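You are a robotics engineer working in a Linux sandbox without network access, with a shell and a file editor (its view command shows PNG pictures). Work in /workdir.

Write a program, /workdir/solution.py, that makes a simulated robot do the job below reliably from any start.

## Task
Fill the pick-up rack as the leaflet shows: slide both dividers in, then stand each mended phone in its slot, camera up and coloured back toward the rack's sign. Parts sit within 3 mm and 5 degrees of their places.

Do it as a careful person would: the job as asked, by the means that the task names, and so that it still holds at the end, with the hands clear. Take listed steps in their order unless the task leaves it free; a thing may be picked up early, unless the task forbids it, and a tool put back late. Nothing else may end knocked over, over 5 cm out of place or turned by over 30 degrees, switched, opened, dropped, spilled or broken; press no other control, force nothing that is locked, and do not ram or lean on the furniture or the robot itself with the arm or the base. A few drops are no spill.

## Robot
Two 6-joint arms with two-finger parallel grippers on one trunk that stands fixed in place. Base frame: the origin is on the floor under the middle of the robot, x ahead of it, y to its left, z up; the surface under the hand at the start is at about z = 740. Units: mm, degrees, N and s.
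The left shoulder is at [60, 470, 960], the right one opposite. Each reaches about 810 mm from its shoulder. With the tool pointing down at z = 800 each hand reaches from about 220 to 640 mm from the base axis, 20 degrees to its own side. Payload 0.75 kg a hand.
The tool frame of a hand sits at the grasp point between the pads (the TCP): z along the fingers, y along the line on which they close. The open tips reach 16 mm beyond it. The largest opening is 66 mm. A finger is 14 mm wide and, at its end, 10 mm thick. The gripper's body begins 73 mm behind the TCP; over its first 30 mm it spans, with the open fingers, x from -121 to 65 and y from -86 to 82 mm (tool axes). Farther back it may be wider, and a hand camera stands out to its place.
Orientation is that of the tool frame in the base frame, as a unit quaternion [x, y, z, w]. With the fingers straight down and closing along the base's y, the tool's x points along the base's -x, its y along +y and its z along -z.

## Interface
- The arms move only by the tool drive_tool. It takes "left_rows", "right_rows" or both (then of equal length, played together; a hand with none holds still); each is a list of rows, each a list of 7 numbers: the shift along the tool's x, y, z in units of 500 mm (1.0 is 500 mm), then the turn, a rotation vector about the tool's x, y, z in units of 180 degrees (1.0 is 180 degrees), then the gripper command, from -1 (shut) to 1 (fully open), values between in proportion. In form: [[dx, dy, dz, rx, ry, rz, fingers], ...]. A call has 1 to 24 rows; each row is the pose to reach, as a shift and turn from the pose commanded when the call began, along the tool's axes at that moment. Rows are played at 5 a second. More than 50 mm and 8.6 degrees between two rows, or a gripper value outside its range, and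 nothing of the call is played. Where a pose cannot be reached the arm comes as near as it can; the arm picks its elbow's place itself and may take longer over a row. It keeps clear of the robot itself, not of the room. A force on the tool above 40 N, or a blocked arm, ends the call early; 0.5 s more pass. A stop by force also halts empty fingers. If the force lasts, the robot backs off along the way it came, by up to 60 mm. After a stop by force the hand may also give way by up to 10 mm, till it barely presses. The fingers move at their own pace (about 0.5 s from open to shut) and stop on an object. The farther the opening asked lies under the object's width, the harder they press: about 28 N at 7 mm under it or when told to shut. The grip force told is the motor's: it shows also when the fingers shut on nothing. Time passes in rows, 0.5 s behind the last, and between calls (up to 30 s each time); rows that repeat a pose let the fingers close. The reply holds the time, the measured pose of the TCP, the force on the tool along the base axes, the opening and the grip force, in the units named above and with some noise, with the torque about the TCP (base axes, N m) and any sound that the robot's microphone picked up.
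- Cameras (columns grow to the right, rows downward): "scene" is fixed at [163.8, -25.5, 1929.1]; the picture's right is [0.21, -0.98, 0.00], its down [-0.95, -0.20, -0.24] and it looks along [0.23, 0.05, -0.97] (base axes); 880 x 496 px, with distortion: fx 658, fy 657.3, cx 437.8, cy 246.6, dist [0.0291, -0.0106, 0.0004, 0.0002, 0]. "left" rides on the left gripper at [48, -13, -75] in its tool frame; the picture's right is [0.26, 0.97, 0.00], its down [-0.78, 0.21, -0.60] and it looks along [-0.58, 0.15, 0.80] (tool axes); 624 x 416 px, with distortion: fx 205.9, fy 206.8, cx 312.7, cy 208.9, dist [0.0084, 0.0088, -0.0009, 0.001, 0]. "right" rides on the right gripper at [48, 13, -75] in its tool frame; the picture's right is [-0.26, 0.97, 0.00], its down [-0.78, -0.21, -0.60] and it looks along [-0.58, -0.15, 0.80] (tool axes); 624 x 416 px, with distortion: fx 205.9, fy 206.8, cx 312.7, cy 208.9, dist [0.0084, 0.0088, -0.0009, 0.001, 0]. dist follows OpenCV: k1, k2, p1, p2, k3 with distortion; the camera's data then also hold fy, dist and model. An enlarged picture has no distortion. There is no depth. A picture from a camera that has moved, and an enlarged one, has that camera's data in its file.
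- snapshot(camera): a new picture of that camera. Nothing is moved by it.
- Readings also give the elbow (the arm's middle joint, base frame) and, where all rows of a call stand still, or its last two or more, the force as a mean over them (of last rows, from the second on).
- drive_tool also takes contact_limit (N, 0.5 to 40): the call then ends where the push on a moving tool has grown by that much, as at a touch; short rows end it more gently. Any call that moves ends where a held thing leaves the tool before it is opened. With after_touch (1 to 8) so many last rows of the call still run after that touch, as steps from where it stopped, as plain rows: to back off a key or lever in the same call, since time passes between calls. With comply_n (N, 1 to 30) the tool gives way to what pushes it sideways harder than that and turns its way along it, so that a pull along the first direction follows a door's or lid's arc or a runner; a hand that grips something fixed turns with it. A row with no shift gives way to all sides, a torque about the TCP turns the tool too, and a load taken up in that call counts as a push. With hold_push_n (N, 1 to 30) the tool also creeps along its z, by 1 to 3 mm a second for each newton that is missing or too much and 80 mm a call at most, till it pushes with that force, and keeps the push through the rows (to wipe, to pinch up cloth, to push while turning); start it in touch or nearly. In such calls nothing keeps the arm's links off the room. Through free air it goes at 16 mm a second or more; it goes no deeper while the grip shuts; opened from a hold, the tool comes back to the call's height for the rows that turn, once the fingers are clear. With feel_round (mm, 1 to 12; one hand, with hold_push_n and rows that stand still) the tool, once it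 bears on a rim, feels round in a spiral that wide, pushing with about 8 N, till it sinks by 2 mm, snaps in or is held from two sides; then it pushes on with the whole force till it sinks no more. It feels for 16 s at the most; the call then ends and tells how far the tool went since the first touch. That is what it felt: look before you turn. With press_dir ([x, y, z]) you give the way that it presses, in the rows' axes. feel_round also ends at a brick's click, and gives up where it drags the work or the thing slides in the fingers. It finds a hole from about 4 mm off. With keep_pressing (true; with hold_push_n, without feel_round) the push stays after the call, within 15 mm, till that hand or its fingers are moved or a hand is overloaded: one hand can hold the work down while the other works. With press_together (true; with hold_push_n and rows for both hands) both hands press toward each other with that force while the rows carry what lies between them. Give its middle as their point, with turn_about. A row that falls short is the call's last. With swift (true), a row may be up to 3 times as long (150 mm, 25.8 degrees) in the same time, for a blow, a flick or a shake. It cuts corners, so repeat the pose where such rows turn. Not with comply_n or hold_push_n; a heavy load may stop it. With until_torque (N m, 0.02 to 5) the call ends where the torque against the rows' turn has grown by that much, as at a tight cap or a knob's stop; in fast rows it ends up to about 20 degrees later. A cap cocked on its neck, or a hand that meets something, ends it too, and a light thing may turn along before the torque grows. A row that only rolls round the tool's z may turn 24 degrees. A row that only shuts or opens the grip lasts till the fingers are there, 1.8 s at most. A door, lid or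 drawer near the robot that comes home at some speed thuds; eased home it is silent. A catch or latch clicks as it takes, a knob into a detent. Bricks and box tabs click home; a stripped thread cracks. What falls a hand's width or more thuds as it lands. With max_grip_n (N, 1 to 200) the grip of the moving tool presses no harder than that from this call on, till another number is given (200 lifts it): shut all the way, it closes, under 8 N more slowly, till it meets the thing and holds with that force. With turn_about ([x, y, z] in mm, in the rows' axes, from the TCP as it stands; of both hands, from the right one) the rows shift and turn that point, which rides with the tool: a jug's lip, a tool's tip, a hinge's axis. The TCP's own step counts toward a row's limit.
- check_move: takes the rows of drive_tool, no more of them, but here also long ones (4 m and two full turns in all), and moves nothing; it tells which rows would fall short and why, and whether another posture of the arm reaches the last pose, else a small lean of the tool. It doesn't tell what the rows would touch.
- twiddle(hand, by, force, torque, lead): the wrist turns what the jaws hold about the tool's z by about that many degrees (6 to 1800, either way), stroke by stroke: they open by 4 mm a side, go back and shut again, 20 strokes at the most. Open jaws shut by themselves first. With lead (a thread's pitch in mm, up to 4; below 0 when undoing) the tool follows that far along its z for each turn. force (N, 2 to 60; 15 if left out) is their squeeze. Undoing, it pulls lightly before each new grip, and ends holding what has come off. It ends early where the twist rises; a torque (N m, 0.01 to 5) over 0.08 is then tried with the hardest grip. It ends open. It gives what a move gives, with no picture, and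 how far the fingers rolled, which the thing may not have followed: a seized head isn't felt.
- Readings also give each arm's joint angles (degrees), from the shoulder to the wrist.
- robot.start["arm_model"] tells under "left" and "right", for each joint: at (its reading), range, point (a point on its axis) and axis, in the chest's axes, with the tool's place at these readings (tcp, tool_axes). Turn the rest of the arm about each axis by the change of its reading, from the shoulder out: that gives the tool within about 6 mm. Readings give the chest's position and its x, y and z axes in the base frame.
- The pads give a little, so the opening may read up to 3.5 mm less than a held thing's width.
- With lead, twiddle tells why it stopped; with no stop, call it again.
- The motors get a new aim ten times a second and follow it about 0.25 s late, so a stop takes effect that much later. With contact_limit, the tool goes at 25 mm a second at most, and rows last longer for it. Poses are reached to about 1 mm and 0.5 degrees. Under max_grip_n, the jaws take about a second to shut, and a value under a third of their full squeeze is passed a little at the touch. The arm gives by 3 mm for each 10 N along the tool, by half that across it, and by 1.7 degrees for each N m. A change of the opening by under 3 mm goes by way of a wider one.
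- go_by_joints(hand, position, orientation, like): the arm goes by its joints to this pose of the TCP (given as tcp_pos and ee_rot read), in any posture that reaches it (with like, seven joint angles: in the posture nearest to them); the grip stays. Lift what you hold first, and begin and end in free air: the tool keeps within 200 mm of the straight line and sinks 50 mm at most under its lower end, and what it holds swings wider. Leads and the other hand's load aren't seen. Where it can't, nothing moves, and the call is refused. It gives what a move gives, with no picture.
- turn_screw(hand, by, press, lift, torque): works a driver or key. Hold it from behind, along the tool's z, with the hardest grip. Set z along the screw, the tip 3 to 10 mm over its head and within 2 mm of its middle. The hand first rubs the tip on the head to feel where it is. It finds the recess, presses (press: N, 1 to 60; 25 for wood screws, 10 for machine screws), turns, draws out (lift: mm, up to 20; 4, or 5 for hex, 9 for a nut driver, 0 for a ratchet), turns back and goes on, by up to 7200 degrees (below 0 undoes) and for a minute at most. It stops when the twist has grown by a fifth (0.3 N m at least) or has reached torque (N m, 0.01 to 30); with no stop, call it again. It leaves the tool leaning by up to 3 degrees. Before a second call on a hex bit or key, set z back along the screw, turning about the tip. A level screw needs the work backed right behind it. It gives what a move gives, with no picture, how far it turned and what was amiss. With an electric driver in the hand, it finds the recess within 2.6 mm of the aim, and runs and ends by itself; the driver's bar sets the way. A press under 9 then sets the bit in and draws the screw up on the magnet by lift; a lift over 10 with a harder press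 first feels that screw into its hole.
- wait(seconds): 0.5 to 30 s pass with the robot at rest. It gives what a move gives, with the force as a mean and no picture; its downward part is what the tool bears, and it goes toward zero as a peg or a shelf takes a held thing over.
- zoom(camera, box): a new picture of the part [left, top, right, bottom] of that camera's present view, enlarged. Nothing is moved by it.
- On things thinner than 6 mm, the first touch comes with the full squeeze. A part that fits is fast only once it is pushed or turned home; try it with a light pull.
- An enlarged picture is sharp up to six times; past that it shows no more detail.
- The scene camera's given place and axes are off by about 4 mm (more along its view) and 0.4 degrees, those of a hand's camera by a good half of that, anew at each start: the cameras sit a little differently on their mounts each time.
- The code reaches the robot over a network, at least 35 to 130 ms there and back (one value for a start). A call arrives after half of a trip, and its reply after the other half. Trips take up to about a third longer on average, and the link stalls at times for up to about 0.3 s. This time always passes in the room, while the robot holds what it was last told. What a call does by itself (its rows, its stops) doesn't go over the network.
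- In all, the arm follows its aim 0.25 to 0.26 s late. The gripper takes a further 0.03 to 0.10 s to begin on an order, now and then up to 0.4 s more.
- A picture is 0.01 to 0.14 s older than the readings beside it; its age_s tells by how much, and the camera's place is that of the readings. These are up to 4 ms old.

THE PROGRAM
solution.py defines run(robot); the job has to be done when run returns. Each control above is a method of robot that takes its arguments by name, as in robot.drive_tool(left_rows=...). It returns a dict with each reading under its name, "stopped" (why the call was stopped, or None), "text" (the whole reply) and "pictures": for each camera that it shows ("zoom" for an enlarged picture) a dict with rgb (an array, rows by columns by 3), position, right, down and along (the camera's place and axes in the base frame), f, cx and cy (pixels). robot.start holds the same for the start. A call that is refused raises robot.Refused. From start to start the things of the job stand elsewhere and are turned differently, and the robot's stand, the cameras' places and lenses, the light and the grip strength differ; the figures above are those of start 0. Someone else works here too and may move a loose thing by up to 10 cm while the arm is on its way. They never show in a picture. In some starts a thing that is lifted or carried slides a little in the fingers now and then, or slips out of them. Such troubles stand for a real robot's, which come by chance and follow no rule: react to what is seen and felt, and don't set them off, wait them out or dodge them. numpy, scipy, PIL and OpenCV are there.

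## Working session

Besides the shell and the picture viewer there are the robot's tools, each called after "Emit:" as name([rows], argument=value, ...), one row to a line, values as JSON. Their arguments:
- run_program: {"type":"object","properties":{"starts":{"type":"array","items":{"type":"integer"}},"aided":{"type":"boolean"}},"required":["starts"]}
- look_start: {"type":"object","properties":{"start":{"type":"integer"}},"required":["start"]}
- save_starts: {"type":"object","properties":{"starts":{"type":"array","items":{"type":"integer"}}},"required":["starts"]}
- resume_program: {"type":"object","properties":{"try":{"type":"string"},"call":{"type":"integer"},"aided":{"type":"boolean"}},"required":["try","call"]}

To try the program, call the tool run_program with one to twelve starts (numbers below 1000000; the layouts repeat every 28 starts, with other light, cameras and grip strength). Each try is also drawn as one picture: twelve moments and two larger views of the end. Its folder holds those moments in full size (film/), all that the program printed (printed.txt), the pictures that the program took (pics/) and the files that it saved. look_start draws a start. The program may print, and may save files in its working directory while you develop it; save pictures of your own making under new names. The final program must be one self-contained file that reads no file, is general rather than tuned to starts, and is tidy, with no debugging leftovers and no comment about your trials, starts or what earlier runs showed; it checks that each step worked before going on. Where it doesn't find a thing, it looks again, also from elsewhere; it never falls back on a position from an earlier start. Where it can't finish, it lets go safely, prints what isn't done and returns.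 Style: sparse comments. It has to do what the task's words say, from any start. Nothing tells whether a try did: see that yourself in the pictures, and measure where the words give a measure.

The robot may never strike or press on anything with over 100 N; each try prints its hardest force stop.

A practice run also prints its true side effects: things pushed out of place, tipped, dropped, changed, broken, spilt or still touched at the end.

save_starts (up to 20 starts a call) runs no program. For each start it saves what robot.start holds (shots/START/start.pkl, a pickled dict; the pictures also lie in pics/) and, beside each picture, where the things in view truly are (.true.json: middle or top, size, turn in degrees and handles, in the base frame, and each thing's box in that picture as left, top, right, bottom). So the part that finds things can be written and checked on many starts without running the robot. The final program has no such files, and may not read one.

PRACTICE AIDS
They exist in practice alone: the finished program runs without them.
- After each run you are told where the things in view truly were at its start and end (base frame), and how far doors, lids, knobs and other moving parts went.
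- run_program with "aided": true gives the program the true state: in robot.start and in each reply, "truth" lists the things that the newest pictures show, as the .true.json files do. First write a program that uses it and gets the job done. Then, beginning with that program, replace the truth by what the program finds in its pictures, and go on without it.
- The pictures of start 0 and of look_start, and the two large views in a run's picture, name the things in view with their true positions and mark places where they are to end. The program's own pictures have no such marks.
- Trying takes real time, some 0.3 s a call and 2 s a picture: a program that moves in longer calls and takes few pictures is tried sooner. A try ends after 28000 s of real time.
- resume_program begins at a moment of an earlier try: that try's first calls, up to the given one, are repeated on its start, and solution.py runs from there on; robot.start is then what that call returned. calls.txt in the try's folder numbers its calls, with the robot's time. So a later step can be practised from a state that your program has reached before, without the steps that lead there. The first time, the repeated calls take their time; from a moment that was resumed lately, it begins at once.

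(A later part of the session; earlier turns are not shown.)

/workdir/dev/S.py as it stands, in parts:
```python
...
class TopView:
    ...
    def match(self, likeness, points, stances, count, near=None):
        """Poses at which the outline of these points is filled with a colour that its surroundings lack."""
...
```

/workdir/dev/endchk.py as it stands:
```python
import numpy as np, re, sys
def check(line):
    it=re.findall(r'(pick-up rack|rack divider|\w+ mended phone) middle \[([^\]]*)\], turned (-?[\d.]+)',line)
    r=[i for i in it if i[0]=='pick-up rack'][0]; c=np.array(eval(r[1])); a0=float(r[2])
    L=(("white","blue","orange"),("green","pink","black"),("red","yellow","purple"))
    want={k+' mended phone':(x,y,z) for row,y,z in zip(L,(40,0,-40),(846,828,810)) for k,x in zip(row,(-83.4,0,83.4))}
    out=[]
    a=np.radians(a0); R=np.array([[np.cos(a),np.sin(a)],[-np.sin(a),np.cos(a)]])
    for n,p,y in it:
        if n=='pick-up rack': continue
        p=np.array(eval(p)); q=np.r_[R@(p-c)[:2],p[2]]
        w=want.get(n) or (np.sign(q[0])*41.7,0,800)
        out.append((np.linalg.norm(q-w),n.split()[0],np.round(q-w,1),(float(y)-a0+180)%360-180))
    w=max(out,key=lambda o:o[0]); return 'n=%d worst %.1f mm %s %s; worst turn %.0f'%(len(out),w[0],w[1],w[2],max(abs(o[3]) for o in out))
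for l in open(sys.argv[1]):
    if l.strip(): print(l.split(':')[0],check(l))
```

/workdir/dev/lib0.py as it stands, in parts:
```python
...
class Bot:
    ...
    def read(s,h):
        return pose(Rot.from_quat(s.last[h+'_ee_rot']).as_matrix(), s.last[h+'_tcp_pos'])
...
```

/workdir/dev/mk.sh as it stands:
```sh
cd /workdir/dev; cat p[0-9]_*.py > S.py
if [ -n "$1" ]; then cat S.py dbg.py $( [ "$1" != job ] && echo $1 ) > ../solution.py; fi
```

```bash
cd /workdir/dev; python3 endchk.py r033.txt; grep -E '^27' r033.txt | cut -c1-900; grep -E 'AGREED white' ../runs/033_start27/dbg.txt; grep -E 'AGREED' ../runs/033_start27/dbg.txt | tail -9; sed -n 1,58p p2_things.py
```

```text
26 n=11 worst 2.3 mm white [ 1.7 -1.6  0. ]; worst turn 0
27 n=11 worst 3.1 mm white [0.1 3.1 0. ]; worst turn 1
2800 n=11 worst 2.6 mm purple [-0.6 -2.6  0. ]; worst turn 1
2801 n=11 worst 2.4 mm white [-0.6 -2.4  0. ]; worst turn 1
2802 n=11 worst 1.8 mm green [-1.2  1.4  0. ]; worst turn 1
2803 n=11 worst 2.1 mm black [ 0.9 -1.8  0. ]; worst turn 1
2804 n=11 worst 2.1 mm black [0.7 2.  0. ]; worst turn 1
2805 n=11 worst 1.8 mm red [-1.6  1.   0. ]; worst turn 1
2806 n=11 worst 2.3 mm green [0.5 2.2 0. ]; worst turn 1
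2807 n=11 worst 2.2 mm pink [ 1.2 -1.9  0. ]; worst turn 0
2808 n=11 worst 2.0 mm yellow [1.9 0.7 0. ]; worst turn 1
2809 n=11 worst 9.5 mm orange [-9.3  1.8  0. ]; worst turn 1
27: pick-up rack middle [565.0, -411.0, 788.0], turned -160.0 degrees; rack divider middle [525.0, -425.0, 800.0], turned -160.0 degrees; rack divider middle [605.0, -397.0, 800.0], turned -160.0 degrees; white mended phone middle [658.0, -423.0, 846.0], turned -161.0 degrees; blue mended phone middle [577.0, -450.0, 846.0], turned -161.0 degrees; orange mended phone middle [498.0, -477.0, 846.0], turned -161.0 degrees; green mended phone middle [643.0, -382.0, 828.0], turned -160.0 degrees; pink mended phone middle [564.0, -413.0, 828.0], turned -160.0 degrees; black mended phone middle [486.0, -440.0, 828.0], turned -160.0 degrees; red mended phone middle [631.0, -344.0, 810.0], turned -160.0 degrees; yellow mended phone middle [551.0, -373.0, 810.0], turned -160.0 degrees; purple mended phone middle [474.0, -402.0, 810.0], turned -160.0
  AGREED white phone [ 1.9 -1.2 -0.1] 2.3 mm 0.1 deg 
  AGREED white phone [0.  0.7 0. ] 0.7 mm 0.1 deg 
  AGREED white phone [-0.1  0.8  0. ] 0.8 mm 0.1 deg 
  AGREED white phone [0.1 0.7 0. ] 0.7 mm 0.2 deg 
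  AGREED white phone [0.5 0.4 0. ] 0.7 mm 0.0 deg 
  AGREED white phone [0.8 0.3 0. ] 0.8 mm 0.0 deg 
  AGREED white phone [0.5 0.5 0. ] 0.7 mm 0.1 deg 
  AGREED white phone [0.1 0.7 0. ] 0.7 mm 0.1 deg 
  AGREED white phone [ 0.4 -0.  -0.1] 0.4 mm 0.2 deg 
  AGREED white phone [ 0.1  0.4 -0. ] 0.4 mm 0.1 deg 
  AGREED white phone [-0.1  0.6  0. ] 0.6 mm 0.1 deg 
  AGREED white phone [-0.1  0.6  0. ] 0.6 mm 0.1 deg 
  AGREED blue phone [ 1.8  0.1 -0. ] 1.8 mm 0.0 deg 
  AGREED orange phone [ 1.2 -0.7 -0.1] 1.4 mm 0.2 deg 
  AGREED green phone [ 0.2 -1.  -0.1] 1.0 mm 0.0 deg 
  AGREED pink phone [1.6 0.5 0. ] 1.7 mm 0.2 deg 
  AGREED black phone [ 0.9  0.8 -0. ] 1.3 mm 0.2 deg 
  AGREED red phone [-1.6 -0.6 -0. ] 1.7 mm 0.1 deg 
  AGREED yellow phone [ 0.7 -1.  -0. ] 1.2 mm 0.0 deg 
  AGREED purple phone [-0.1  0.7 -0. ] 0.7 mm 0.2 deg 


# ---------------------------------------------------------------- the things

TABLE = 740.0
LEAFLET = (("white", "blue", "orange"), ("green", "pink", "black"), ("red", "yellow", "purple"))
COLOURS = {
    "white": (227, 222, 210), "blue": (66, 108, 198), "orange": (250, 148, 72),
    "green": (72, 150, 90), "pink": (220, 150, 175), "black": (56, 55, 54),
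    "red": (202, 55, 61), "yellow": (246, 224, 76), "purple": (118, 74, 168),
    "divider": (128, 84, 52), "finger": (30, 30, 30), "rack": (190, 186, 118), "table": (95, 130, 104),
    "printer": (64, 71, 72), "screen": (35, 35, 37),
}
# A phone's lenses stand out toward the sign, so its body belongs a little behind the middle of its slot.
SLOT_X, SLOT_Y, GROOVE_X = (-83.4, 0.0, 83.4), (40.3, 0.3, -39.7), 41.7
STEPS, SLOT_FLOORS, GROOVE_FLOOR = (93.0, 82.2, 64.3, 46.3), (44.0, 26.0, 8.0), 8.0


def levelled(T):
    """The pose on the table that is nearest to this pose of the rack."""
    return pose(rz(heading(T)), [*apply(T, [0, 0, 50])[:2], TABLE])


def rack_solid():
    """Origin on the table under its middle; y points from the sign to the back."""
    foot, wide = 3.5, 58.3
    end = [(-wide, foot), (-wide, 50.1), (40.1, 97), (wide, 97), (wide, foot)]
    pieces = [prism(end, -129, -122.7), prism(end, 122.7, 129), box(-128, 128, -57, 57, foot, 8),
              box(-128, 128, -wide + 0.01, -54.9, foot, STEPS[3] - 2.7),
              box(-128, 128, 54.9, wide - 0.01, foot, STEPS[0] - 2.7)]
    for a, b in (-122.7, -44), (-39.4, 39.4), (44, 122.7):
        for (c, d), top in zip(((46.1, wide), (6.1, 33.9), (-33.9, -6.1), (-wide, -46.1)), STEPS):
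            pieces.append(np.vstack([box(a, b, c, d, foot, top - 2.7),
                                     box(a + 1.25, b - 1.25, c + 2.25, d - 2.25, top - 1, top)]))
    return Solid(pieces)


def phone_solid(wide=29.4, long=62.5, thick=3.5, radius=8.8):
    """Origin in its middle; y points to the camera end, z out of the coloured back."""
    arc = np.radians(np.linspace(0, 90, 5))
    return Solid([np.array([(sx * (wide + radius * (np.cos(a) - 1)), sy * (long + radius * (np.sin(a) - 1)), z)
                            for a in arc for sx in (-1, 1) for sy in (-1, 1) for z in (-thick, thick)])])


def divider_solid(low=56.6, knee=24.0, long=52.5, high=104.0):
    """Origin in the middle of its foot; y points to the high end."""
    outline = [(-long, 0), (-long, low), (knee, high), (long - 6, high), (long, high - 6), (long, 0)]
    return Solid([prism(outline, -1.5, 1.5)])


def fingers_solid(opening, grow=0.0, tip=(-1.5, 8.45, 0, 2, 16.2), root=(-22.3, 20.9, 5.45, 27.9, -45)):
    levels = [tip[:4] + (tip[4] + grow,), root, root[:4] + (-70,)]
    return Solid([np.array([(x, side * (opening / 2 + y), z) for x0, x1, y0, y1, z in levels
                            for x in (x0 - grow, x1 + grow) for y in (y0 - grow, y1 + grow)]) for side in (-1, 1)])


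RACK, PHONE, DIVIDER = rack_solid(), phone_solid(), divider_solid()
WALL, WALL_PLACE = Solid([box(-122, 122, -6.1, 6.1, -11, 0)]), shift(0, 52.2, STEPS[0])
```

```bash
cd /workdir/dev; cat > t126.py <<'EOF'
import numpy as np, re, sys
np.set_printoptions(precision=1,suppress=True,linewidth=200)
L=(("white","blue","orange"),("green","pink","black"),("red","yellow","purple"))
want={k:(x,y) for row,y in zip(L,(40,0,-40)) for k,x in zip(row,(-83.4,0,83.4))}
rows=[]
for run,fn in [a.split(':') for a in sys.argv[1:]]:
  for l in open(fn):
    if not l.strip(): continue
    s=l.split(':')[0]
    if s=='2809': continue
    it=re.findall(r'(pick-up rack|rack divider|\w+ mended phone) middle \[([^\]]*)\], turned (-?[\d.]+)',l)
    r=[i for i in it if i[0]=='pick-up rack'][0]; c=np.array(eval(r[1]))[:2]; a0=float(r[2])
    est={}
    for t in open(f'/workdir/runs/{run}_start{s}/dbg.txt'):
        m=re.match(r'\s+AGREED (\w+) phone \[([^\]]*)\]',t)
        if m: est[m[1]]=np.array([float(x) for x in m[2].split()])[:2]+[0,.3]
    P={n.split()[0]:np.array(eval(p))[:2] for n,p,y in it if 'phone' in n}
    def errs(a,d):
        a=np.radians(a); R=np.array([[np.cos(a),np.sin(a)],[-np.sin(a),np.cos(a)]])
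        return np.array([R@(P[k]-c-d)-want[k] for k in want])
    E=np.array([est[k] for k in want])
    _,a,d=min(((((errs(a,d)-E)**2).sum(),a,d) for a in a0+np.linspace(-.5,.5,11) for d in [np.array([x,y]) for x in (-.5,-.25,0,.25,.5) for y in (-.5,-.25,0,.25,.5)]),key=lambda o:o[0])
    T=errs(a,d); rows.append(np.c_[T,E]); print(s,'worst %.1f'%np.hypot(*T.T).max(),'est worst %.1f'%np.hypot(*E.T).max())
A=np.array(rows)
D=A[...,:2]-A[...,2:]
print('true-est rms',D.reshape(-1,2).std(0),'mean',D.reshape(-1,2).mean(0))
for i,k in enumerate(want): print(k,'mean',D[:,i].mean(0),'sd',D[:,i].std(0),'true y',A[:,i,1])
B=A.reshape(-1,4); print('slope x',np.polyfit(B[:,2],B[:,0],1),'y',np.polyfit(B[:,3],B[:,1],1)); print(np.sort(np.hypot(*B[:,:2].T))[-15:])
EOF
python3 t126.py 033:r033.txt
```

```text
26 worst 2.3 est worst 1.6
27 worst 2.1 est worst 1.8
2800 worst 2.7 est worst 2.5
2801 worst 2.0 est worst 2.1
2802 worst 2.3 est worst 1.9
2803 worst 2.1 est worst 1.7
2804 worst 2.5 est worst 2.3
2805 worst 1.6 est worst 1.6
2806 worst 2.2 est worst 1.9
2807 worst 1.9 est worst 1.9
2808 worst 2.3 est worst 2.4
true-est rms [0.4 0.4] mean [-0.  -0.1]
white mean [ 0.  -0.1] sd [0.3 0.7] true y [-0.9  2.1  1.5 -1.5  0.3  0.7  0.4 -0.9  0.4 -0.1  1. ]
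blue mean [-0.   0.1] sd [0.2 0.3] true y [ 2.   0.5  0.5 -0.5  0.1 -1.   2.2 -0.1 -1.   0.4  1.2]
orange mean [0.3 0.2] sd [0.3 0.4] true y [-1.3 -0.4  1.5  0.9  1.   0.3 -0.5  0.9 -1.  -0.3 -0.2]
green mean [-0.2 -0.1] sd [0.4 0.4] true y [-0.2 -1.5 -0.6 -0.9  2.1 -0.9  1.   0.   1.8  0.8  1.6]
pink mean [-0.1  0.2] sd [0.2 0.4] true y [-0.7  1.3  2.5 -1.2  0.7  1.4  1.9  1.1 -1.8 -1.7  1.7]
black mean [ 0.2 -0.1] sd [0.4 0.2] true y [ 0.3  0.7  0.6 -0.7  1.8 -1.1  2.4 -1.3 -1.   0.5  1. ]
red mean [-0.1 -0.2] sd [0.4 0.3] true y [ 0.  -1.4  1.5 -0.2  1.3  0.5 -1.1  0.9  0.8 -0.4 -1. ]
yellow mean [-0.2 -0.1] sd [0.3 0.3] true y [ 0.5 -0.7  1.5  0.3 -0.1 -0.4 -1.1 -0.3 -0.  -0.9  1. ]
purple mean [ 0.  -0.2] sd [0.4 0.3] true y [-0.4  0.9 -1.5  0.8  0.7  1.4 -0.3  0.2  0.6 -0.6 -0.8]
slope x [ 1. -0.] y [ 1.1 -0.1]
[2.  2.  2.  2.  2.  2.1 2.1 2.1 2.2 2.2 2.3 2.3 2.3 2.5 2.7]
```

```bash
cd /workdir/dev; mkdir -p old/v14; cp p[0-9]_*.py old/v14/; sh mk.sh job; python3 -c "import ast;ast.parse(open('../solution.py').read())"; df -h /workdir | tail -1
```

```text
/dev/vda        252G   12G   70G  15% /
```

Emit:
run_program(starts=[2810,2811,2812,2813,2814,2815,2816,2817,2818,2819,2820,2821])

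```text
start 2810: the program ran to its end; ended at 1028 s after 641 calls; force stops 0; side effects: none; picture: runs/034_start2810/film.png
truly, at the start (base frame, mm): pick-up rack middle [494.0, -357.0, 788.0], turned -24.0 degrees; rack divider middle [346.0, -164.0, 796.0], turned -105.0 degrees; rack divider middle [336.0, -203.0, 796.0], turned -105.0 degrees; white mended phone middle [315.0, 178.0, 755.0], turned -68.0 degrees; blue mended phone middle [599.0, 175.0, 755.0], turned 76.0 degrees; orange mended phone middle [356.0, -13.0, 755.0], turned -91.0 degrees; green mended phone middle [566.0, -2.0, 755.0], turned -103.0 degrees; pink mended phone middle [315.0, 282.0, 753.0], turned 95.0 degrees; black mended phone middle [615.0, 263.0, 755.0], turned 76.0 degrees; red mended phone middle [359.0, 76.0, 755.0], turned 89.0 degrees; yellow mended phone middle [582.0, 86.0, 755.0], turned -103.0 degrees; purple mended phone middle [620.0, -159.0, 746.0], turned 144.0 degrees; short phone mat middle [361.0, 121.0, 745.0], turned -92.0 degrees; divider stand middle [340.0, -185.0, 752.0], turned -105.0 degrees; long phone mat middle [582.0, 86.0, 745.0], turned -101.0 degrees; charger middle [328.0, 385.0, 750.0], turned -94.0 degrees
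truly, at the end (base frame, mm): pick-up rack middle [494.0, -357.0, 788.0], turned -24.0 degrees; rack divider middle [457.0, -340.0, 800.0], turned -24.0 degrees; rack divider middle [533.0, -374.0, 800.0], turned -24.0 degrees; white mended phone middle [433.0, -288.0, 846.0], turned -24.0 degrees; blue mended phone middle [510.0, -322.0, 846.0], turned -24.0 degrees; orange mended phone middle [588.0, -354.0, 846.0], turned -24.0 degrees; green mended phone middle [418.0, -324.0, 828.0], turned -24.0 degrees; pink mended phone middle [494.0, -356.0, 828.0], turned -24.0 degrees; black mended phone middle [571.0, -392.0, 828.0], turned -24.0 degrees; red mended phone middle [402.0, -358.0, 810.0], turned -24.0 degrees; yellow mended phone middle [478.0, -393.0, 810.0], turned -24.0 degrees; purple mended phone middle [552.0, -427.0, 810.0], turned -24.0 degrees; mailer right front ear middle [317.0, 655.0, 741.0], turned to -0.0 degrees (shut 90.0, open 0.0); mailer front wall middle [316.0, 775.0, 741.0], turned to 0.0 degrees (shut 90.0, open 0.0); mailer right outer wall middle [405.0, 644.0, 741.0], turned to -0.0 degrees (shut 90.0, open 0.0); mailer middle [405.0, 775.0, 741.0], turned -90.0 degrees
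truly, parts that move: mailer right front ear turns from 90 (shut) to 0 (open) degrees: -0 at the start, -0 to -0 on the way, -0 at the end; mailer front wall turns from 90 (shut) to 0 (open) degrees: 0 at the start, 0 to 0 on the way, 0 at the end; mailer right outer wall turns from 90 (shut) to 0 (open) degrees: -0 at the start, -0 to -0 on the way, -0 at the end; mailer right inner wall turns from 90 (shut) to 0 (open) degrees: 0 at the start, 0 to 0 on the way, 0 at the end; mailer right wall top turns from 90 (shut) to 0 (open) degrees: 0 at the start, 0 to 0 on the way, 0 at the end
Trying again: the pink phone has moved.
The rack is filled.
calls 641 real 1953 sim 1027.8

start 2811: the program ran to its end; ended at 1305 s after 789 calls; force stops 0; side effects: none; picture: runs/034_start2811/film.png
truly, at the start (base frame, mm): pick-up rack middle [561.0, -438.0, 788.0], turned -16.0 degrees; rack divider middle [386.0, -198.0, 796.0], turned -83.0 degrees; rack divider middle [391.0, -237.0, 796.0], turned -83.0 degrees; white mended phone middle [383.0, 135.0, 755.0], turned -85.0 degrees; blue mended phone middle [631.0, 30.0, 755.0], turned 75.0 degrees; orange mended phone middle [392.0, -45.0, 755.0], turned -86.0 degrees; green mended phone middle [594.0, -146.0, 755.0], turned -104.0 degrees; pink mended phone middle [379.0, 224.0, 755.0], turned -85.0 degrees; black mended phone middle [649.0, 118.0, 755.0], turned 75.0 degrees; red mended phone middle [387.0, 45.0, 755.0], turned 94.0 degrees; yellow mended phone middle [613.0, -58.0, 755.0], turned -104.0 degrees; purple mended phone middle [576.0, -234.0, 755.0], turned -100.0 degrees; short phone mat middle [385.0, 90.0, 745.0], turned -87.0 degrees; divider stand middle [388.0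, -219.0, 752.0], turned -83.0 degrees; long phone mat middle [613.0, -58.0, 745.0], turned -102.0 degrees; charger middle [378.0, 334.0, 750.0], turned -94.0 degrees
truly, at the end (base frame, mm): pick-up rack middle [562.0, -438.0, 788.0], turned -16.0 degrees; rack divider middle [523.0, -427.0, 800.0], turned -16.0 degrees; rack divider middle [603.0, -450.0, 800.0], turned -16.0 degrees; white mended phone middle [493.0, -378.0, 846.0], turned -16.0 degrees; blue mended phone middle [573.0, -398.0, 846.0], turned -16.0 degrees; orange mended phone middle [655.0, -421.0, 846.0], turned -16.0 degrees; green mended phone middle [481.0, -413.0, 828.0], turned -15.0 degrees; pink mended phone middle [563.0, -438.0, 828.0], turned -16.0 degrees; black mended phone middle [643.0, -459.0, 828.0], turned -16.0 degrees; red mended phone middle [471.0, -453.0, 810.0], turned -16.0 degrees; yellow mended phone middle [551.0, -477.0, 810.0], turned -16.0 degrees; purple mended phone middle [632.0, -498.0, 810.0], turned -16.0 degrees; mailer front wall middle [366.0, 725.0, 741.0], turned to 0.0 degrees (shut 90.0, open 0.0); mailer right front ear middle [367.0, 605.0, 741.0], turned to -0.0 degrees (shut 90.0, open 0.0); mailer middle [455.0, 725.0, 741.0], turned -90.0 degrees; mailer right outer wall middle [455.0, 594.0, 741.0], turned to -0.0 degrees (shut 90.0, open 0.0)
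truly, parts that move: mailer front wall turns from 90 (shut) to 0 (open) degrees: 0 at the start, 0 to 0 on the way, 0 at the end; mailer right front ear turns from 90 (shut) to 0 (open) degrees: -0 at the start, -0 to -0 on the way, -0 at the end; mailer right outer wall turns from 90 (shut) to 0 (open) degrees: -0 at the start, -0 to -0 on the way, -0 at the end; mailer right lid wing turns from 90 (shut) to 0 (open) degrees: 0 at the start, 0 to 0 on the way, 0 at the end; mailer right inner wall turns from 90 (shut) to 0 (open) degrees: 0 at the start, 0 to 0 on the way, 0 at the end; mailer right wall top turns from 90 (shut) to 0 (open) degrees: 0 at the start, 0 to 0 on the way, 0 at the end; mailer left front ear turns from 90 (shut) to 0 (open) degrees: -0 at the start, -0 to -0 on the way, -0 at the end
The rack is filled.
calls 789 real 2075 sim 1304.8

start 2812: the program ran to its end; ended at 1067 s after 655 calls; force stops 0; side effects: none; picture: runs/034_start2812/film.png
truly, at the start (base frame, mm): pick-up rack middle [385.0, -297.0, 788.0], turned 177.0 degrees; rack divider middle [379.0, -95.0, 796.0], turned -90.0 degrees; rack divider middle [379.0, -135.0, 796.0], turned -90.0 degrees; white mended phone middle [386.0, 159.0, 755.0], turned -92.0 degrees; blue mended phone middle [639.0, 164.0, 755.0], turned -95.0 degrees; orange mended phone middle [374.0, -20.0, 755.0], turned -93.0 degrees; green mended phone middle [622.0, -363.0, 744.0], turned -171.0 degrees; pink mended phone middle [336.0, 275.0, 753.0], turned 46.0 degrees; black mended phone middle [629.0, 276.0, 755.0], turned 173.0 degrees; red mended phone middle [380.0, 70.0, 755.0], turned 87.0 degrees; yellow mended phone middle [553.0, 23.0, 755.0],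 turned -161.0 degrees; purple mended phone middle [547.0, -103.0, 755.0], turned 91.0 degrees; short phone mat middle [383.0, 114.0, 745.0], turned -94.0 degrees; divider stand middle [379.0, -117.0, 752.0], turned -90.0 degrees; long phone mat middle [586.0, 79.0, 745.0], turned -96.0 degrees; charger middle [328.0, 384.0, 750.0], turned -94.0 degrees
truly, at the end (base frame, mm): pick-up rack middle [385.0, -297.0, 788.0], turned 177.0 degrees; rack divider middle [428.0, -299.0, 800.0], turned 177.0 degrees; rack divider middle [344.0, -295.0, 800.0], turned 177.0 degrees; white mended phone middle [466.0, -343.0, 846.0], turned 177.0 degrees; blue mended phone middle [384.0, -336.0, 846.0], turned 177.0 degrees; orange mended phone middle [299.0, -333.0, 846.0], turned 177.0 degrees; green mended phone middle [468.0, -301.0, 828.0], turned 177.0 degrees; pink mended phone middle [385.0, -297.0, 828.0], turned 177.0 degrees; black mended phone middle [303.0, -291.0, 828.0], turned 177.0 degrees; red mended phone middle [472.0, -263.0, 810.0], turned 177.0 degrees; yellow mended phone middle [388.0, -258.0, 810.0], turned 176.0 degrees; purple mended phone middle [304.0, -251.0, 810.0], turned 177.0 degrees; mailer right front ear middle [317.0, 655.0, 741.0], turned to -0.0 degrees (shut 90.0, open 0.0); mailer right outer wall middle [405.0, 644.0, 741.0], turned to -0.0 degrees (shut 90.0, open 0.0); mailer middle [405.0, 775.0, 741.0], turned -90.0 degrees; mailer right wall top middle [405.0, 608.0, 741.0], turned to 0.0 degrees (shut 90.0, open 0.0)
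truly, parts that move: mailer right front ear turns from 90 (shut) to 0 (open) degrees: -0 at the start, -0 to -0 on the way, -0 at the end; mailer right outer wall turns from 90 (shut) to 0 (open) degrees: -0 at the start, -0 to -0 on the way, -0 at the end; mailer right wall top turns from 90 (shut) to 0 (open) degrees: 0 at the start, 0 to 0 on the way, 0 at the end; mailer front wall turns from 90 (shut) to 0 (open) degrees: 0 at the start, 0 to 0 on the way, 0 at the end; mailer right back ear turns from 90 (shut) to 0 (open) degrees: 0 at the start, 0 to 0 on the way, 0 at the end; mailer right lid wing turns from 90 (shut) to 0 (open) degrees: 0 at the start, 0 to 0 on the way, 0 at the end; mailer right inner wall turns from 90 (shut) to 0 (open) degrees: 0 at the start, 0 to 0 on the way, 0 at the end
Trying again: the purple phone has left the right hand.
The rack is filled.
calls 655 real 1996 sim 1067.2

start 2813: the program ran to its end; ended at 1127 s after 769 calls; force stops 0; side effects: none; picture: runs/034_start2813/film.png
truly, at the start (base frame, mm): pick-up rack middle [439.0, -276.0, 788.0], turned 0.0 degrees; rack divider middle [336.0, -131.0, 796.0], turned -105.0 degrees; rack divider middle [326.0, -170.0, 796.0], turned -105.0 degrees; white mended phone middle [359.0, 152.0, 755.0], turned -83.0 degrees; blue mended phone middle [526.0, 117.0, 755.0], turned 90.0 degrees; orange mended phone middle [375.0, -27.0, 755.0], turned -84.0 degrees; green mended phone middle [536.0, -63.0, 755.0], turned -89.0 degrees; pink mended phone middle [397.0, 279.0, 753.0], turned -55.0 degrees; black mended phone middle [570.0, 242.0, 753.0], turned -62.0 degrees; red mended phone middle [367.0, 63.0, 755.0], turned 96.0 degrees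; yellow mended phone middle [531.0, 27.0, 755.0], turned -89.0 degrees; purple mended phone middle [627.0, -153.0, 751.0], turned -99.0 degrees; short phone mat middle [363.0, 108.0, 745.0], turned -85.0 degrees; divider stand middle [330.0, -152.0, 752.0], turned -105.0 degrees; long phone mat middle [531.0, 27.0, 745.0], turned -87.0 degrees; charger middle [328.0, 384.0, 750.0], turned -94.0 degrees
truly, at the end (base frame, mm): pick-up rack middle [439.0, -276.0, 788.0], turned 0.0 degrees; rack divider middle [481.0, -275.0, 800.0], turned 0.0 degrees; rack divider middle [398.0, -276.0, 800.0], turned 0.0 degrees; white mended phone middle [354.0, -238.0, 846.0], turned 0.0 degrees; blue mended phone middle [438.0, -238.0, 846.0], turned 0.0 degrees; orange mended phone middle [521.0, -235.0, 846.0], turned 0.0 degrees; green mended phone middle [354.0, -275.0, 828.0], turned 0.0 degrees; pink mended phone middle [440.0, -278.0, 828.0], turned 0.0 degrees; black mended phone middle [523.0, -277.0, 828.0], turned 0.0 degrees; red mended phone middle [355.0, -316.0, 810.0], turned 0.0 degrees; yellow mended phone middle [438.0, -317.0, 810.0], turned 0.0 degrees; purple mended phone middle [523.0, -316.0, 810.0], turned 0.0 degrees; mailer right front ear middle [317.0, 655.0, 741.0], turned to -0.0 degrees (shut 90.0, open 0.0); mailer front wall middle [316.0, 775.0, 741.0], turned to 0.0 degrees (shut 90.0, open 0.0); mailer right outer wall middle [405.0, 644.0, 741.0], turned to -0.0 degrees (shut 90.0, open 0.0); mailer middle [405.0, 775.0, 741.0], turned -90.0 degrees
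truly, parts that move: mailer right front ear turns from 90 (shut) to 0 (open) degrees: -0 at the start, -0 to -0 on the way, -0 at the end; mailer front wall turns from 90 (shut) to 0 (open) degrees: 0 at the start, 0 to 0 on the way, 0 at the end; mailer right outer wall turns from 90 (shut) to 0 (open) degrees: -0 at the start, -0 to -0 on the way, -0 at the end; mailer right inner wall turns from 90 (shut) to 0 (open) degrees: 0 at the start, 0 to 0 on the way, 0 at the end; mailer right wall top turns from 90 (shut) to 0 (open) degrees: 0 at the start, 0 to 0 on the way, 0 at the end
The rack is filled.
calls 769 real 1936 sim 1126.6

start 2814: the program ran to its end; ended at 1271 s after 783 calls; force stops 0; side effects: none; picture: runs/034_start2814/film.png
truly, at the start (base frame, mm): pick-up rack middle [554.0, -267.0, 788.0], turned -114.0 degrees; rack divider middle [328.0, -95.0, 796.0], turned -56.0 degrees; rack divider middle [350.0, -128.0, 796.0], turned -56.0 degrees; white mended phone middle [367.0, 223.0, 755.0], turned -89.0 degrees; blue mended phone middle [613.0, 231.0, 754.0], turned -73.0 degrees; orange mended phone middle [364.0, 43.0, 755.0], turned -90.0 degrees; green mended phone middle [591.0, 51.0, 755.0], turned -82.0 degrees; pink mended phone middle [333.0, 335.0, 754.0], turned 81.0 degrees; black mended phone middle [547.0, 317.0, 755.0], turned 97.0 degrees; red mended phone middle [366.0, 133.0, 755.0], turned 90.0 degrees; yellow mended phone middle [576.0, 139.0, 755.0], turned -82.0 degrees; purple mended phone middle [606.0, -38.0, 755.0], turned -78.0 degrees; divider stand middle [340.0, -113.0, 752.0], turned -56.0 degrees; short phone mat middle [366.0, 178.0, 745.0], turned -91.0 degrees
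truly, at the end (base frame, mm): pick-up rack middle [554.0, -267.0, 788.0], turned -114.0 degrees; rack divider middle [538.0, -306.0, 800.0], turned -114.0 degrees; rack divider middle [572.0, -229.0, 800.0], turned -114.0 degrees; white mended phone middle [626.0, -206.0, 846.0], turned -114.0 degrees; blue mended phone middle [591.0, -283.0, 846.0], turned -114.0 degrees; orange mended phone middle [556.0, -359.0, 846.0], turned -113.0 degrees; green mended phone middle [588.0, -192.0, 828.0], turned -113.0 degrees; pink mended phone middle [554.0, -268.0, 828.0], turned -114.0 degrees; black mended phone middle [521.0, -344.0, 828.0], turned -114.0 degrees; red mended phone middle [550.0, -175.0, 810.0], turned -113.0 degrees; yellow mended phone middle [519.0, -251.0, 810.0], turned -114.0 degrees; purple mended phone middle [485.0, -326.0, 810.0], turned -114.0 degrees; mailer right front ear middle [317.0, 705.0, 741.0], turned to -0.0 degrees (shut 90.0, open 0.0); mailer right outer wall middle [405.0, 694.0, 741.0], turned to -0.0 degrees (shut 90.0, open 0.0); mailer front wall middle [316.0, 825.0, 741.0], turned to 0.0 degrees (shut 90.0, open 0.0); mailer right wall top middle [405.0, 658.0, 741.0], turned to 0.0 degrees (shut 90.0, open 0.0)
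truly, parts that move: mailer right front ear turns from 90 (shut) to 0 (open) degrees: -0 at the start, -0 to -0 on the way, -0 at the end; mailer right outer wall turns from 90 (shut) to 0 (open) degrees: -0 at the start, -0 to -0 on the way, -0 at the end; mailer front wall turns from 90 (shut) to 0 (open) degrees: 0 at the start, 0 to 0 on the way, 0 at the end; mailer right wall top turns from 90 (shut) to 0 (open) degrees: 0 at the start, 0 to 0 on the way, 0 at the end; mailer right inner wall turns from 90 (shut) to 0 (open) degrees: 0 at the start, 0 to 0 on the way, 0 at the end
Trying again: the green phone is not where it was.
Trying again: the pink phone is not where it was.
Trying again: the pink phone has left the left hand.
Trying again: the left arm was stopped on its way.
Trying again: the yellow phone has left the left hand.
Trying again: the rack is not where it was.
The rack is filled.
calls 783 real 2274 sim 1270.3

start 2815: the program ran to its end; ended at 1188 s after 808 calls; force stops 2, the hardest at 40 N; side effects: none; picture: runs/034_start2815/film.png
truly, at the start (base frame, mm): pick-up rack middle [580.0, -327.0, 788.0], turned -82.0 degrees; rack divider middle [396.0, -93.0, 796.0], turned -83.0 degrees; rack divider middle [400.0, -132.0, 796.0], turned -83.0 degrees; white mended phone middle [369.0, 163.0, 755.0], turned -86.0 degrees; blue mended phone middle [535.0, 164.0, 755.0], turned 88.0 degrees; orange mended phone middle [353.0, -313.0, 744.0], turned 8.0 degrees; green mended phone middle [538.0, -16.0, 755.0], turned -91.0 degrees; pink mended phone middle [378.0, 283.0, 753.0], turned 71.0 degrees; black mended phone middle [534.0, 254.0, 755.0], turned 88.0 degrees; red mended phone middle [332.0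, 8.0, 754.0], turned 59.0 degrees; yellow mended phone middle [537.0, 74.0, 755.0], turned -91.0 degrees; purple mended phone middle [615.0, -104.0, 752.0], turned -98.0 degrees; short phone mat middle [370.0, 118.0, 745.0], turned -88.0 degrees; divider stand middle [398.0, -114.0, 752.0], turned -83.0 degrees; long phone mat middle [537.0, 74.0, 745.0], turned -89.0 degrees; charger middle [328.0, 384.0, 750.0], turned -94.0 degrees
truly, at the end (base frame, mm): pick-up rack middle [575.0, -319.0, 788.0], turned -92.0 degrees; rack divider middle [573.0, -360.0, 800.0], turned -92.0 degrees; rack divider middle [576.0, -276.0, 800.0], turned -92.0 degrees; white mended phone middle [619.0, -237.0, 846.0], turned -92.0 degrees; blue mended phone middle [615.0, -319.0, 846.0], turned -93.0 degrees; orange mended phone middle [611.0, -403.0, 846.0], turned -91.0 degrees; green mended phone middle [577.0, -236.0, 828.0], turned -92.0 degrees; pink mended phone middle [575.0, -319.0, 828.0], turned -91.0 degrees; black mended phone middle [571.0, -402.0, 828.0], turned -92.0 degrees; red mended phone middle [536.0, -235.0, 810.0], turned -92.0 degrees; yellow mended phone middle [534.0, -318.0, 810.0], turned -91.0 degrees; purple mended phone middle [534.0, -401.0, 810.0], turned -92.0 degrees; mailer right front ear middle [317.0, 655.0, 741.0], turned to -0.0 degrees (shut 90.0, open 0.0); mailer front wall middle [316.0, 775.0, 741.0], turned to 0.0 degrees (shut 90.0, open 0.0); mailer right outer wall middle [405.0, 644.0, 741.0], turned to -0.0 degrees (shut 90.0, open 0.0); mailer middle [405.0, 775.0, 741.0], turned -90.0 degrees
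truly, parts that move: mailer right front ear turns from 90 (shut) to 0 (open) degrees: -0 at the start, -0 to -0 on the way, -0 at the end; mailer front wall turns from 90 (shut) to 0 (open) degrees: 0 at the start, 0 to 0 on the way, 0 at the end; mailer right outer wall turns from 90 (shut) to 0 (open) degrees: -0 at the start, -0 to -0 on the way, -0 at the end; mailer right inner wall turns from 90 (shut) to 0 (open) degrees: 0 at the start, 0 to 0 on the way, 0 at the end; mailer right wall top turns from 90 (shut) to 0 (open) degrees: 0 at the start, 0 to 0 on the way, 0 at the end
Trying again: the white phone has left the left hand.
The rack is filled.
calls 808 real 2112 sim 1188.3

start 2816: the program ran to its end; ended at 1739 s after 1561 calls; force stops 0; side effects: wr divider on the floor; picture: runs/034_start2816/film.png
truly, at the start (base frame, mm): pick-up rack middle [398.0, -357.0, 788.0], turned -60.0 degrees; rack divider middle [337.0, -126.0, 796.0], turned -106.0 degrees; rack divider middle [326.0, -165.0, 796.0], turned -106.0 degrees; white mended phone middle [396.0, 146.0, 755.0], turned -86.0 degrees; blue mended phone middle [586.0, 123.0, 755.0], turned 85.0 degrees; orange mended phone middle [403.0, -34.0, 755.0], turned -87.0 degrees; green mended phone middle [579.0, -57.0, 755.0], turned -94.0 degrees; pink mended phone middle [392.0, 236.0, 755.0], turned -86.0 degrees; black mended phone middle [609.0, 219.0, 755.0], turned 85.0 degrees; red mended phone middle [399.0, 56.0, 755.0], turned 93.0 degrees; yellow mended phone middle [582.0, 33.0, 755.0], turned -94.0 degrees; purple mended phone middle [641.0, -176.0, 751.0], turned -2.0 degrees; divider stand middle [331.0, -147.0, 752.0], turned -106.0 degrees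; short phone mat middle [397.0, 101.0, 745.0], turned -88.0 degrees; charger middle [328.0, 335.0, 750.0], turned -94.0 degrees; long phone mat middle [582.0, 33.0, 745.0], turned -92.0 degrees
truly, at the end (base frame, mm): pick-up rack middle [337.0, -439.0, 788.0], turned -76.0 degrees; rack divider middle [348.0, -480.0, 799.0], turned -76.0 degrees; rack divider middle [-755.0, -2.0, 2.0], turned -4.0 degrees; white mended phone middle [396.0, 146.0, 755.0], turned -86.0 degrees; blue mended phone middle [586.0, 123.0, 755.0], turned 85.0 degrees; orange mended phone middle [403.0, -34.0, 755.0], turned -87.0 degrees; green mended phone middle [579.0, -57.0, 755.0], turned -94.0 degrees; pink mended phone middle [392.0, 236.0, 755.0], turned -86.0 degrees; black mended phone middle [609.0, 219.0, 755.0], turned 85.0 degrees; red mended phone middle [399.0, 56.0, 755.0], turned 93.0 degrees; yellow mended phone middle [582.0, 33.0, 755.0], turned -94.0 degrees; purple mended phone middle [641.0, -176.0, 751.0], turned -2.0 degrees; mailer front wall middle [316.0, 725.0, 741.0], turned to 0.0 degrees (shut 90.0, open 0.0); mailer right front ear middle [317.0, 605.0, 741.0], turned to -0.0 degrees (shut 90.0, open 0.0); mailer middle [405.0, 725.0, 741.0], turned -90.0 degrees; mailer left front ear middle [317.0, 845.0, 741.0], turned to -0.0 degrees (shut 90.0, open 0.0)
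truly, parts that move: mailer front wall turns from 90 (shut) to 0 (open) degrees: 0 at the start, 0 to 0 on the way, 0 at the end; mailer right front ear turns from 90 (shut) to 0 (open) degrees: -0 at the start, -0 to -0 on the way, -0 at the end; mailer left front ear turns from 90 (shut) to 0 (open) degrees: -0 at the start, -0 to -0 on the way, -0 at the end; mailer right inner wall turns from 90 (shut) to 0 (open) degrees: 0 at the start, 0 to 0 on the way, 0 at the end; mailer right wall top turns from 90 (shut) to 0 (open) degrees: 0 at the start, 0 to 0 on the way, 0 at the end; mailer right back ear turns from 90 (shut) to 0 (open) degrees: 0 at the start, 0 to 0 on the way, 0 at the end
Trying again: the left divider is not where it was.
Trying again: the left divider is not to be seen.
Trying again: the left divider is not to be seen.
Trying again: the left divider is not to be seen.
Trying again: the left divider is not to be seen.
Leaving it for now: the left divider is not to be seen.
Trying again: the left divider is not where it was.
Trying again: the left divider is not to be seen.
Trying again: the left divider is not where it was.
Trying again: the left divider is not where it was.
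Trying again: the left divider is not to be seen.
Leaving it for now: the left divider is not to be seen.
Giving up: the dividers are not in.
Not in place: left divider, white phone, blue phone, orange phone, green phone, pink phone, black phone, red phone, yellow phone, purple phone.
calls 1561 real 4326 sim 1739.3

start 2817: the program ran to its end; ended at 1139 s after 743 calls; force stops 0; side effects: none; picture: runs/034_start2817/film.png
truly, at the start (base frame, mm): pick-up rack middle [575.0, -188.0, 788.0], turned 131.0 degrees; rack divider middle [353.0, -36.0, 796.0], turned -118.0 degrees; rack divider middle [334.0, -71.0, 796.0], turned -118.0 degrees; white mended phone middle [385.0, 268.0, 755.0], turned -97.0 degrees; blue mended phone middle [566.0, 280.0, 755.0], turned 89.0 degrees; orange mended phone middle [358.0, 90.0, 755.0], turned -98.0 degrees; green mended phone middle [572.0, 100.0, 755.0], turned -90.0 degrees; pink mended phone middle [388.0, 373.0, 755.0], turned -113.0 degrees; black mended phone middle [626.0, 401.0, 751.0], turned -103.0 degrees; red mended phone middle [371.0, 179.0, 755.0], turned 82.0 degrees; yellow mended phone middle [569.0, 190.0, 755.0], turned -90.0 degrees; purple mended phone middle [574.0, 10.0, 755.0], turned -86.0 degrees; divider stand middle [342.0, -55.0, 752.0], turned -118.0 degrees; short phone mat middle [378.0, 224.0, 745.0], turned -99.0 degrees
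truly, at the end (base frame, mm): pick-up rack middle [539.0, -211.0, 788.0], turned 154.0 degrees; rack divider middle [502.0, -193.0, 800.0], turned 154.0 degrees; rack divider middle [577.0, -229.0, 800.0], turned 154.0 degrees; white mended phone middle [597.0, -282.0, 846.0], turned 155.0 degrees; blue mended phone middle [523.0, -247.0, 846.0], turned 154.0 degrees; orange mended phone middle [448.0, -210.0, 846.0], turned 154.0 degrees; green mended phone middle [614.0, -246.0, 828.0], turned 154.0 degrees; pink mended phone middle [538.0, -211.0, 828.0], turned 155.0 degrees; black mended phone middle [463.0, -175.0, 828.0], turned 155.0 degrees; red mended phone middle [633.0, -211.0, 810.0], turned 154.0 degrees; yellow mended phone middle [557.0, -174.0, 810.0], turned 154.0 degrees; purple mended phone middle [482.0, -138.0, 810.0], turned 154.0 degrees; mailer right front ear middle [317.0, 755.0, 741.0], turned to -0.0 degrees (shut 90.0, open 0.0); mailer right wall top middle [405.0, 708.0, 741.0], turned to 0.0 degrees (shut 90.0, open 0.0); mailer right inner wall middle [405.0, 673.0, 741.0], turned to 0.0 degrees (shut 90.0, open 0.0); mailer right outer wall middle [405.0, 744.0, 741.0], turned to -0.0 degrees (shut 90.0, open 0.0)
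truly, parts that move: mailer right front ear turns from 90 (shut) to 0 (open) degrees: -0 at the start, -0 to -0 on the way, -0 at the end; mailer right wall top turns from 90 (shut) to 0 (open) degrees: 0 at the start, 0 to 0 on the way, 0 at the end; mailer right inner wall turns from 90 (shut) to 0 (open) degrees: 0 at the start, 0 to 0 on the way, 0 at the end; mailer right outer wall turns from 90 (shut) to 0 (open) degrees: -0 at the start, -0 to -0 on the way, -0 at the end
The rack is filled.
calls 743 real 1977 sim 1139.0

start 2818: the program ran to its end; ended at 1057 s after 654 calls; force stops 0; side effects: none; picture: runs/034_start2818/film.png
truly, at the start (base frame, mm): pick-up rack middle [542.0, -222.0, 788.0], turned 150.0 degrees; rack divider middle [342.0, 33.0, 796.0], turned -87.0 degrees; rack divider middle [344.0, -6.0, 796.0], turned -87.0 degrees; white mended phone middle [400.0, 303.0, 755.0], turned -101.0 degrees; blue mended phone middle [585.0, 293.0, 755.0], turned 92.0 degrees; orange mended phone middle [359.0, 127.0, 755.0], turned -102.0 degrees; green mended phone middle [600.0, 114.0, 755.0], turned -87.0 degrees; pink mended phone middle [421.0, 390.0, 755.0], turned -101.0 degrees; black mended phone middle [578.0, 383.0, 755.0], turned 92.0 degrees; red mended phone middle [398.0, 200.0, 755.0], turned 79.0 degrees; yellow mended phone middle [593.0, 204.0, 755.0], turned -87.0 degrees; purple mended phone middle [607.0, 24.0, 755.0], turned -83.0 degrees; divider stand middle [343.0, 12.0, 752.0], turned -87.0 degrees; short phone mat middle [390.0, 259.0, 745.0], turned -103.0 degrees
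truly, at the end (base frame, mm): pick-up rack middle [506.0, -241.0, 788.0], turned 144.0 degrees; rack divider middle [540.0, -266.0, 800.0], turned 144.0 degrees; rack divider middle [472.0, -217.0, 800.0], turned 144.0 degrees; white mended phone middle [552.0, -325.0, 846.0], turned 144.0 degrees; blue mended phone middle [483.0, -273.0, 846.0], turned 144.0 degrees; orange mended phone middle [415.0, -224.0, 846.0], turned 144.0 degrees; green mended phone middle [573.0, -290.0, 828.0], turned 144.0 degrees; pink mended phone middle [505.0, -242.0, 828.0], turned 144.0 degrees; black mended phone middle [439.0, -192.0, 828.0], turned 144.0 degrees; red mended phone middle [598.0, -258.0, 810.0], turned 144.0 degrees; yellow mended phone middle [528.0, -208.0, 810.0], turned 144.0 degrees; purple mended phone middle [461.0, -160.0, 810.0], turned 145.0 degrees; mailer right front ear middle [317.0, 755.0, 741.0], turned to -0.0 degrees (shut 90.0, open 0.0); mailer right wall top middle [405.0, 708.0, 741.0], turned to 0.0 degrees (shut 90.0, open 0.0); mailer right inner wall middle [405.0, 673.0, 741.0], turned to 0.0 degrees (shut 90.0, open 0.0); mailer right outer wall middle [405.0, 744.0, 741.0], turned to -0.0 degrees (shut 90.0, open 0.0)
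truly, parts that move: mailer right front ear turns from 90 (shut) to 0 (open) degrees: -0 at the start, -0 to -0 on the way, -0 at the end; mailer right wall top turns from 90 (shut) to 0 (open) degrees: 0 at the start, 0 to 0 on the way, 0 at the end; mailer right inner wall turns from 90 (shut) to 0 (open) degrees: 0 at the start, 0 to 0 on the way, 0 at the end; mailer right outer wall turns from 90 (shut) to 0 (open) degrees: -0 at the start, -0 to -0 on the way, -0 at the end
The rack is filled.
calls 654 real 1938 sim 1056.7

start 2819: the program ran to its end; ended at 1413 s after 949 calls; force stops 0; side effects: none; picture: runs/034_start2819/film.png
truly, at the start (base frame, mm): pick-up rack middle [446.0, -370.0, 788.0], turned 163.0 degrees; rack divider middle [435.0, -139.0, 796.0], turned -123.0 degrees; rack divider middle [414.0, -172.0, 796.0], turned -123.0 degrees; white mended phone middle [424.0, 156.0, 755.0], turned -92.0 degrees; blue mended phone middle [610.0, 107.0, 755.0], turned 86.0 degrees; orange mended phone middle [413.0, -23.0, 755.0], turned -93.0 degrees; green mended phone middle [607.0, -73.0, 755.0], turned -93.0 degrees; pink mended phone middle [430.0, 246.0, 755.0], turned -92.0 degrees; black mended phone middle [590.0, 255.0, 746.0], turned 87.0 degrees; red mended phone middle [418.0, 67.0, 755.0], turned 87.0 degrees; yellow mended phone middle [609.0, 17.0, 755.0], turned -93.0 degrees; purple mended phone middle [573.0, -157.0, 755.0], turned -92.0 degrees; short phone mat middle [421.0, 111.0, 745.0], turned -94.0 degrees; divider stand middle [424.0, -157.0, 752.0], turned -123.0 degrees; charger middle [328.0, 335.0, 750.0], turned -94.0 degrees; boxed cable middle [425.0, 335.0, 748.0], turned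 -87.0 degrees
truly, at the end (base frame, mm): pick-up rack middle [446.0, -369.0, 788.0], turned 162.0 degrees; rack divider middle [407.0, -356.0, 800.0], turned 162.0 degrees; rack divider middle [486.0, -383.0, 800.0], turned 162.0 degrees; white mended phone middle [513.0, -435.0, 846.0], turned 162.0 degrees; blue mended phone middle [433.0, -408.0, 846.0], turned 163.0 degrees; orange mended phone middle [353.0, -383.0, 846.0], turned 162.0 degrees; green mended phone middle [524.0, -395.0, 828.0], turned 162.0 degrees; pink mended phone middle [445.0, -369.0, 828.0], turned 162.0 degrees; black mended phone middle [367.0, -343.0, 828.0], turned 162.0 degrees; red mended phone middle [537.0, -358.0, 810.0], turned 162.0 degrees; yellow mended phone middle [458.0, -330.0, 810.0], turned 162.0 degrees; purple mended phone middle [377.0, -307.0, 810.0], turned 162.0 degrees; mailer front wall middle [316.0, 725.0, 741.0], turned to 0.0 degrees (shut 90.0, open 0.0); mailer right front ear middle [317.0, 605.0, 741.0], turned to -0.0 degrees (shut 90.0, open 0.0); mailer middle [405.0, 725.0, 741.0], turned -90.0 degrees; mailer right outer wall middle [405.0, 594.0, 741.0], turned to -0.0 degrees (shut 90.0, open 0.0)
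truly, parts that move: mailer front wall turns from 90 (shut) to 0 (open) degrees: 0 at the start, 0 to 0 on the way, 0 at the end; mailer right front ear turns from 90 (shut) to 0 (open) degrees: -0 at the start, -0 to -0 on the way, -0 at the end; mailer right outer wall turns from 90 (shut) to 0 (open) degrees: -0 at the start, -0 to -0 on the way, -0 at the end; mailer left front ear turns from 90 (shut) to 0 (open) degrees: -0 at the start, -0 to -0 on the way, -0 at the end; mailer right inner wall turns from 90 (shut) to 0 (open) degrees: 0 at the start, 0 to 0 on the way, 0 at the end; mailer right wall top turns from 90 (shut) to 0 (open) degrees: 0 at the start, 0 to 0 on the way, 0 at the end; mailer right back ear turns from 90 (shut) to 0 (open) degrees: 0 at the start, 0 to 0 on the way, 0 at the end
Trying again: the fingers do not get round the black phone.
The rack is filled.
calls 949 real 2237 sim 1413.0

start 2820: the program ran to its end; ended at 1153 s after 791 calls; force stops 0; side effects: none; picture: runs/034_start2820/film.png
truly, at the start (base frame, mm): pick-up rack middle [450.0, -246.0, 788.0], turned -170.0 degrees; rack divider middle [372.0, -91.0, 796.0], turned -93.0 degrees; rack divider middle [370.0, -131.0, 796.0], turned -93.0 degrees; white mended phone middle [421.0, 252.0, 755.0], turned -87.0 degrees; blue mended phone middle [582.0, 265.0, 755.0], turned 87.0 degrees; orange mended phone middle [423.0, 72.0, 755.0], turned -88.0 degrees; green mended phone middle [545.0, 63.0, 755.0], turned 10.0 degrees; pink mended phone middle [365.0, 357.0, 754.0], turned -77.0 degrees; black mended phone middle [618.0, 397.0, 751.0], turned 109.0 degrees; red mended phone middle [422.0, 162.0, 755.0], turned 92.0 degrees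; yellow mended phone middle [582.0, 175.0, 755.0], turned -92.0 degrees; purple mended phone middle [667.0, -161.0, 744.0], turned -135.0 degrees; divider stand middle [371.0, -113.0, 752.0], turned -93.0 degrees; short phone mat middle [422.0, 207.0, 745.0], turned -89.0 degrees; long phone mat middle [582.0, 175.0, 745.0], turned -90.0 degrees
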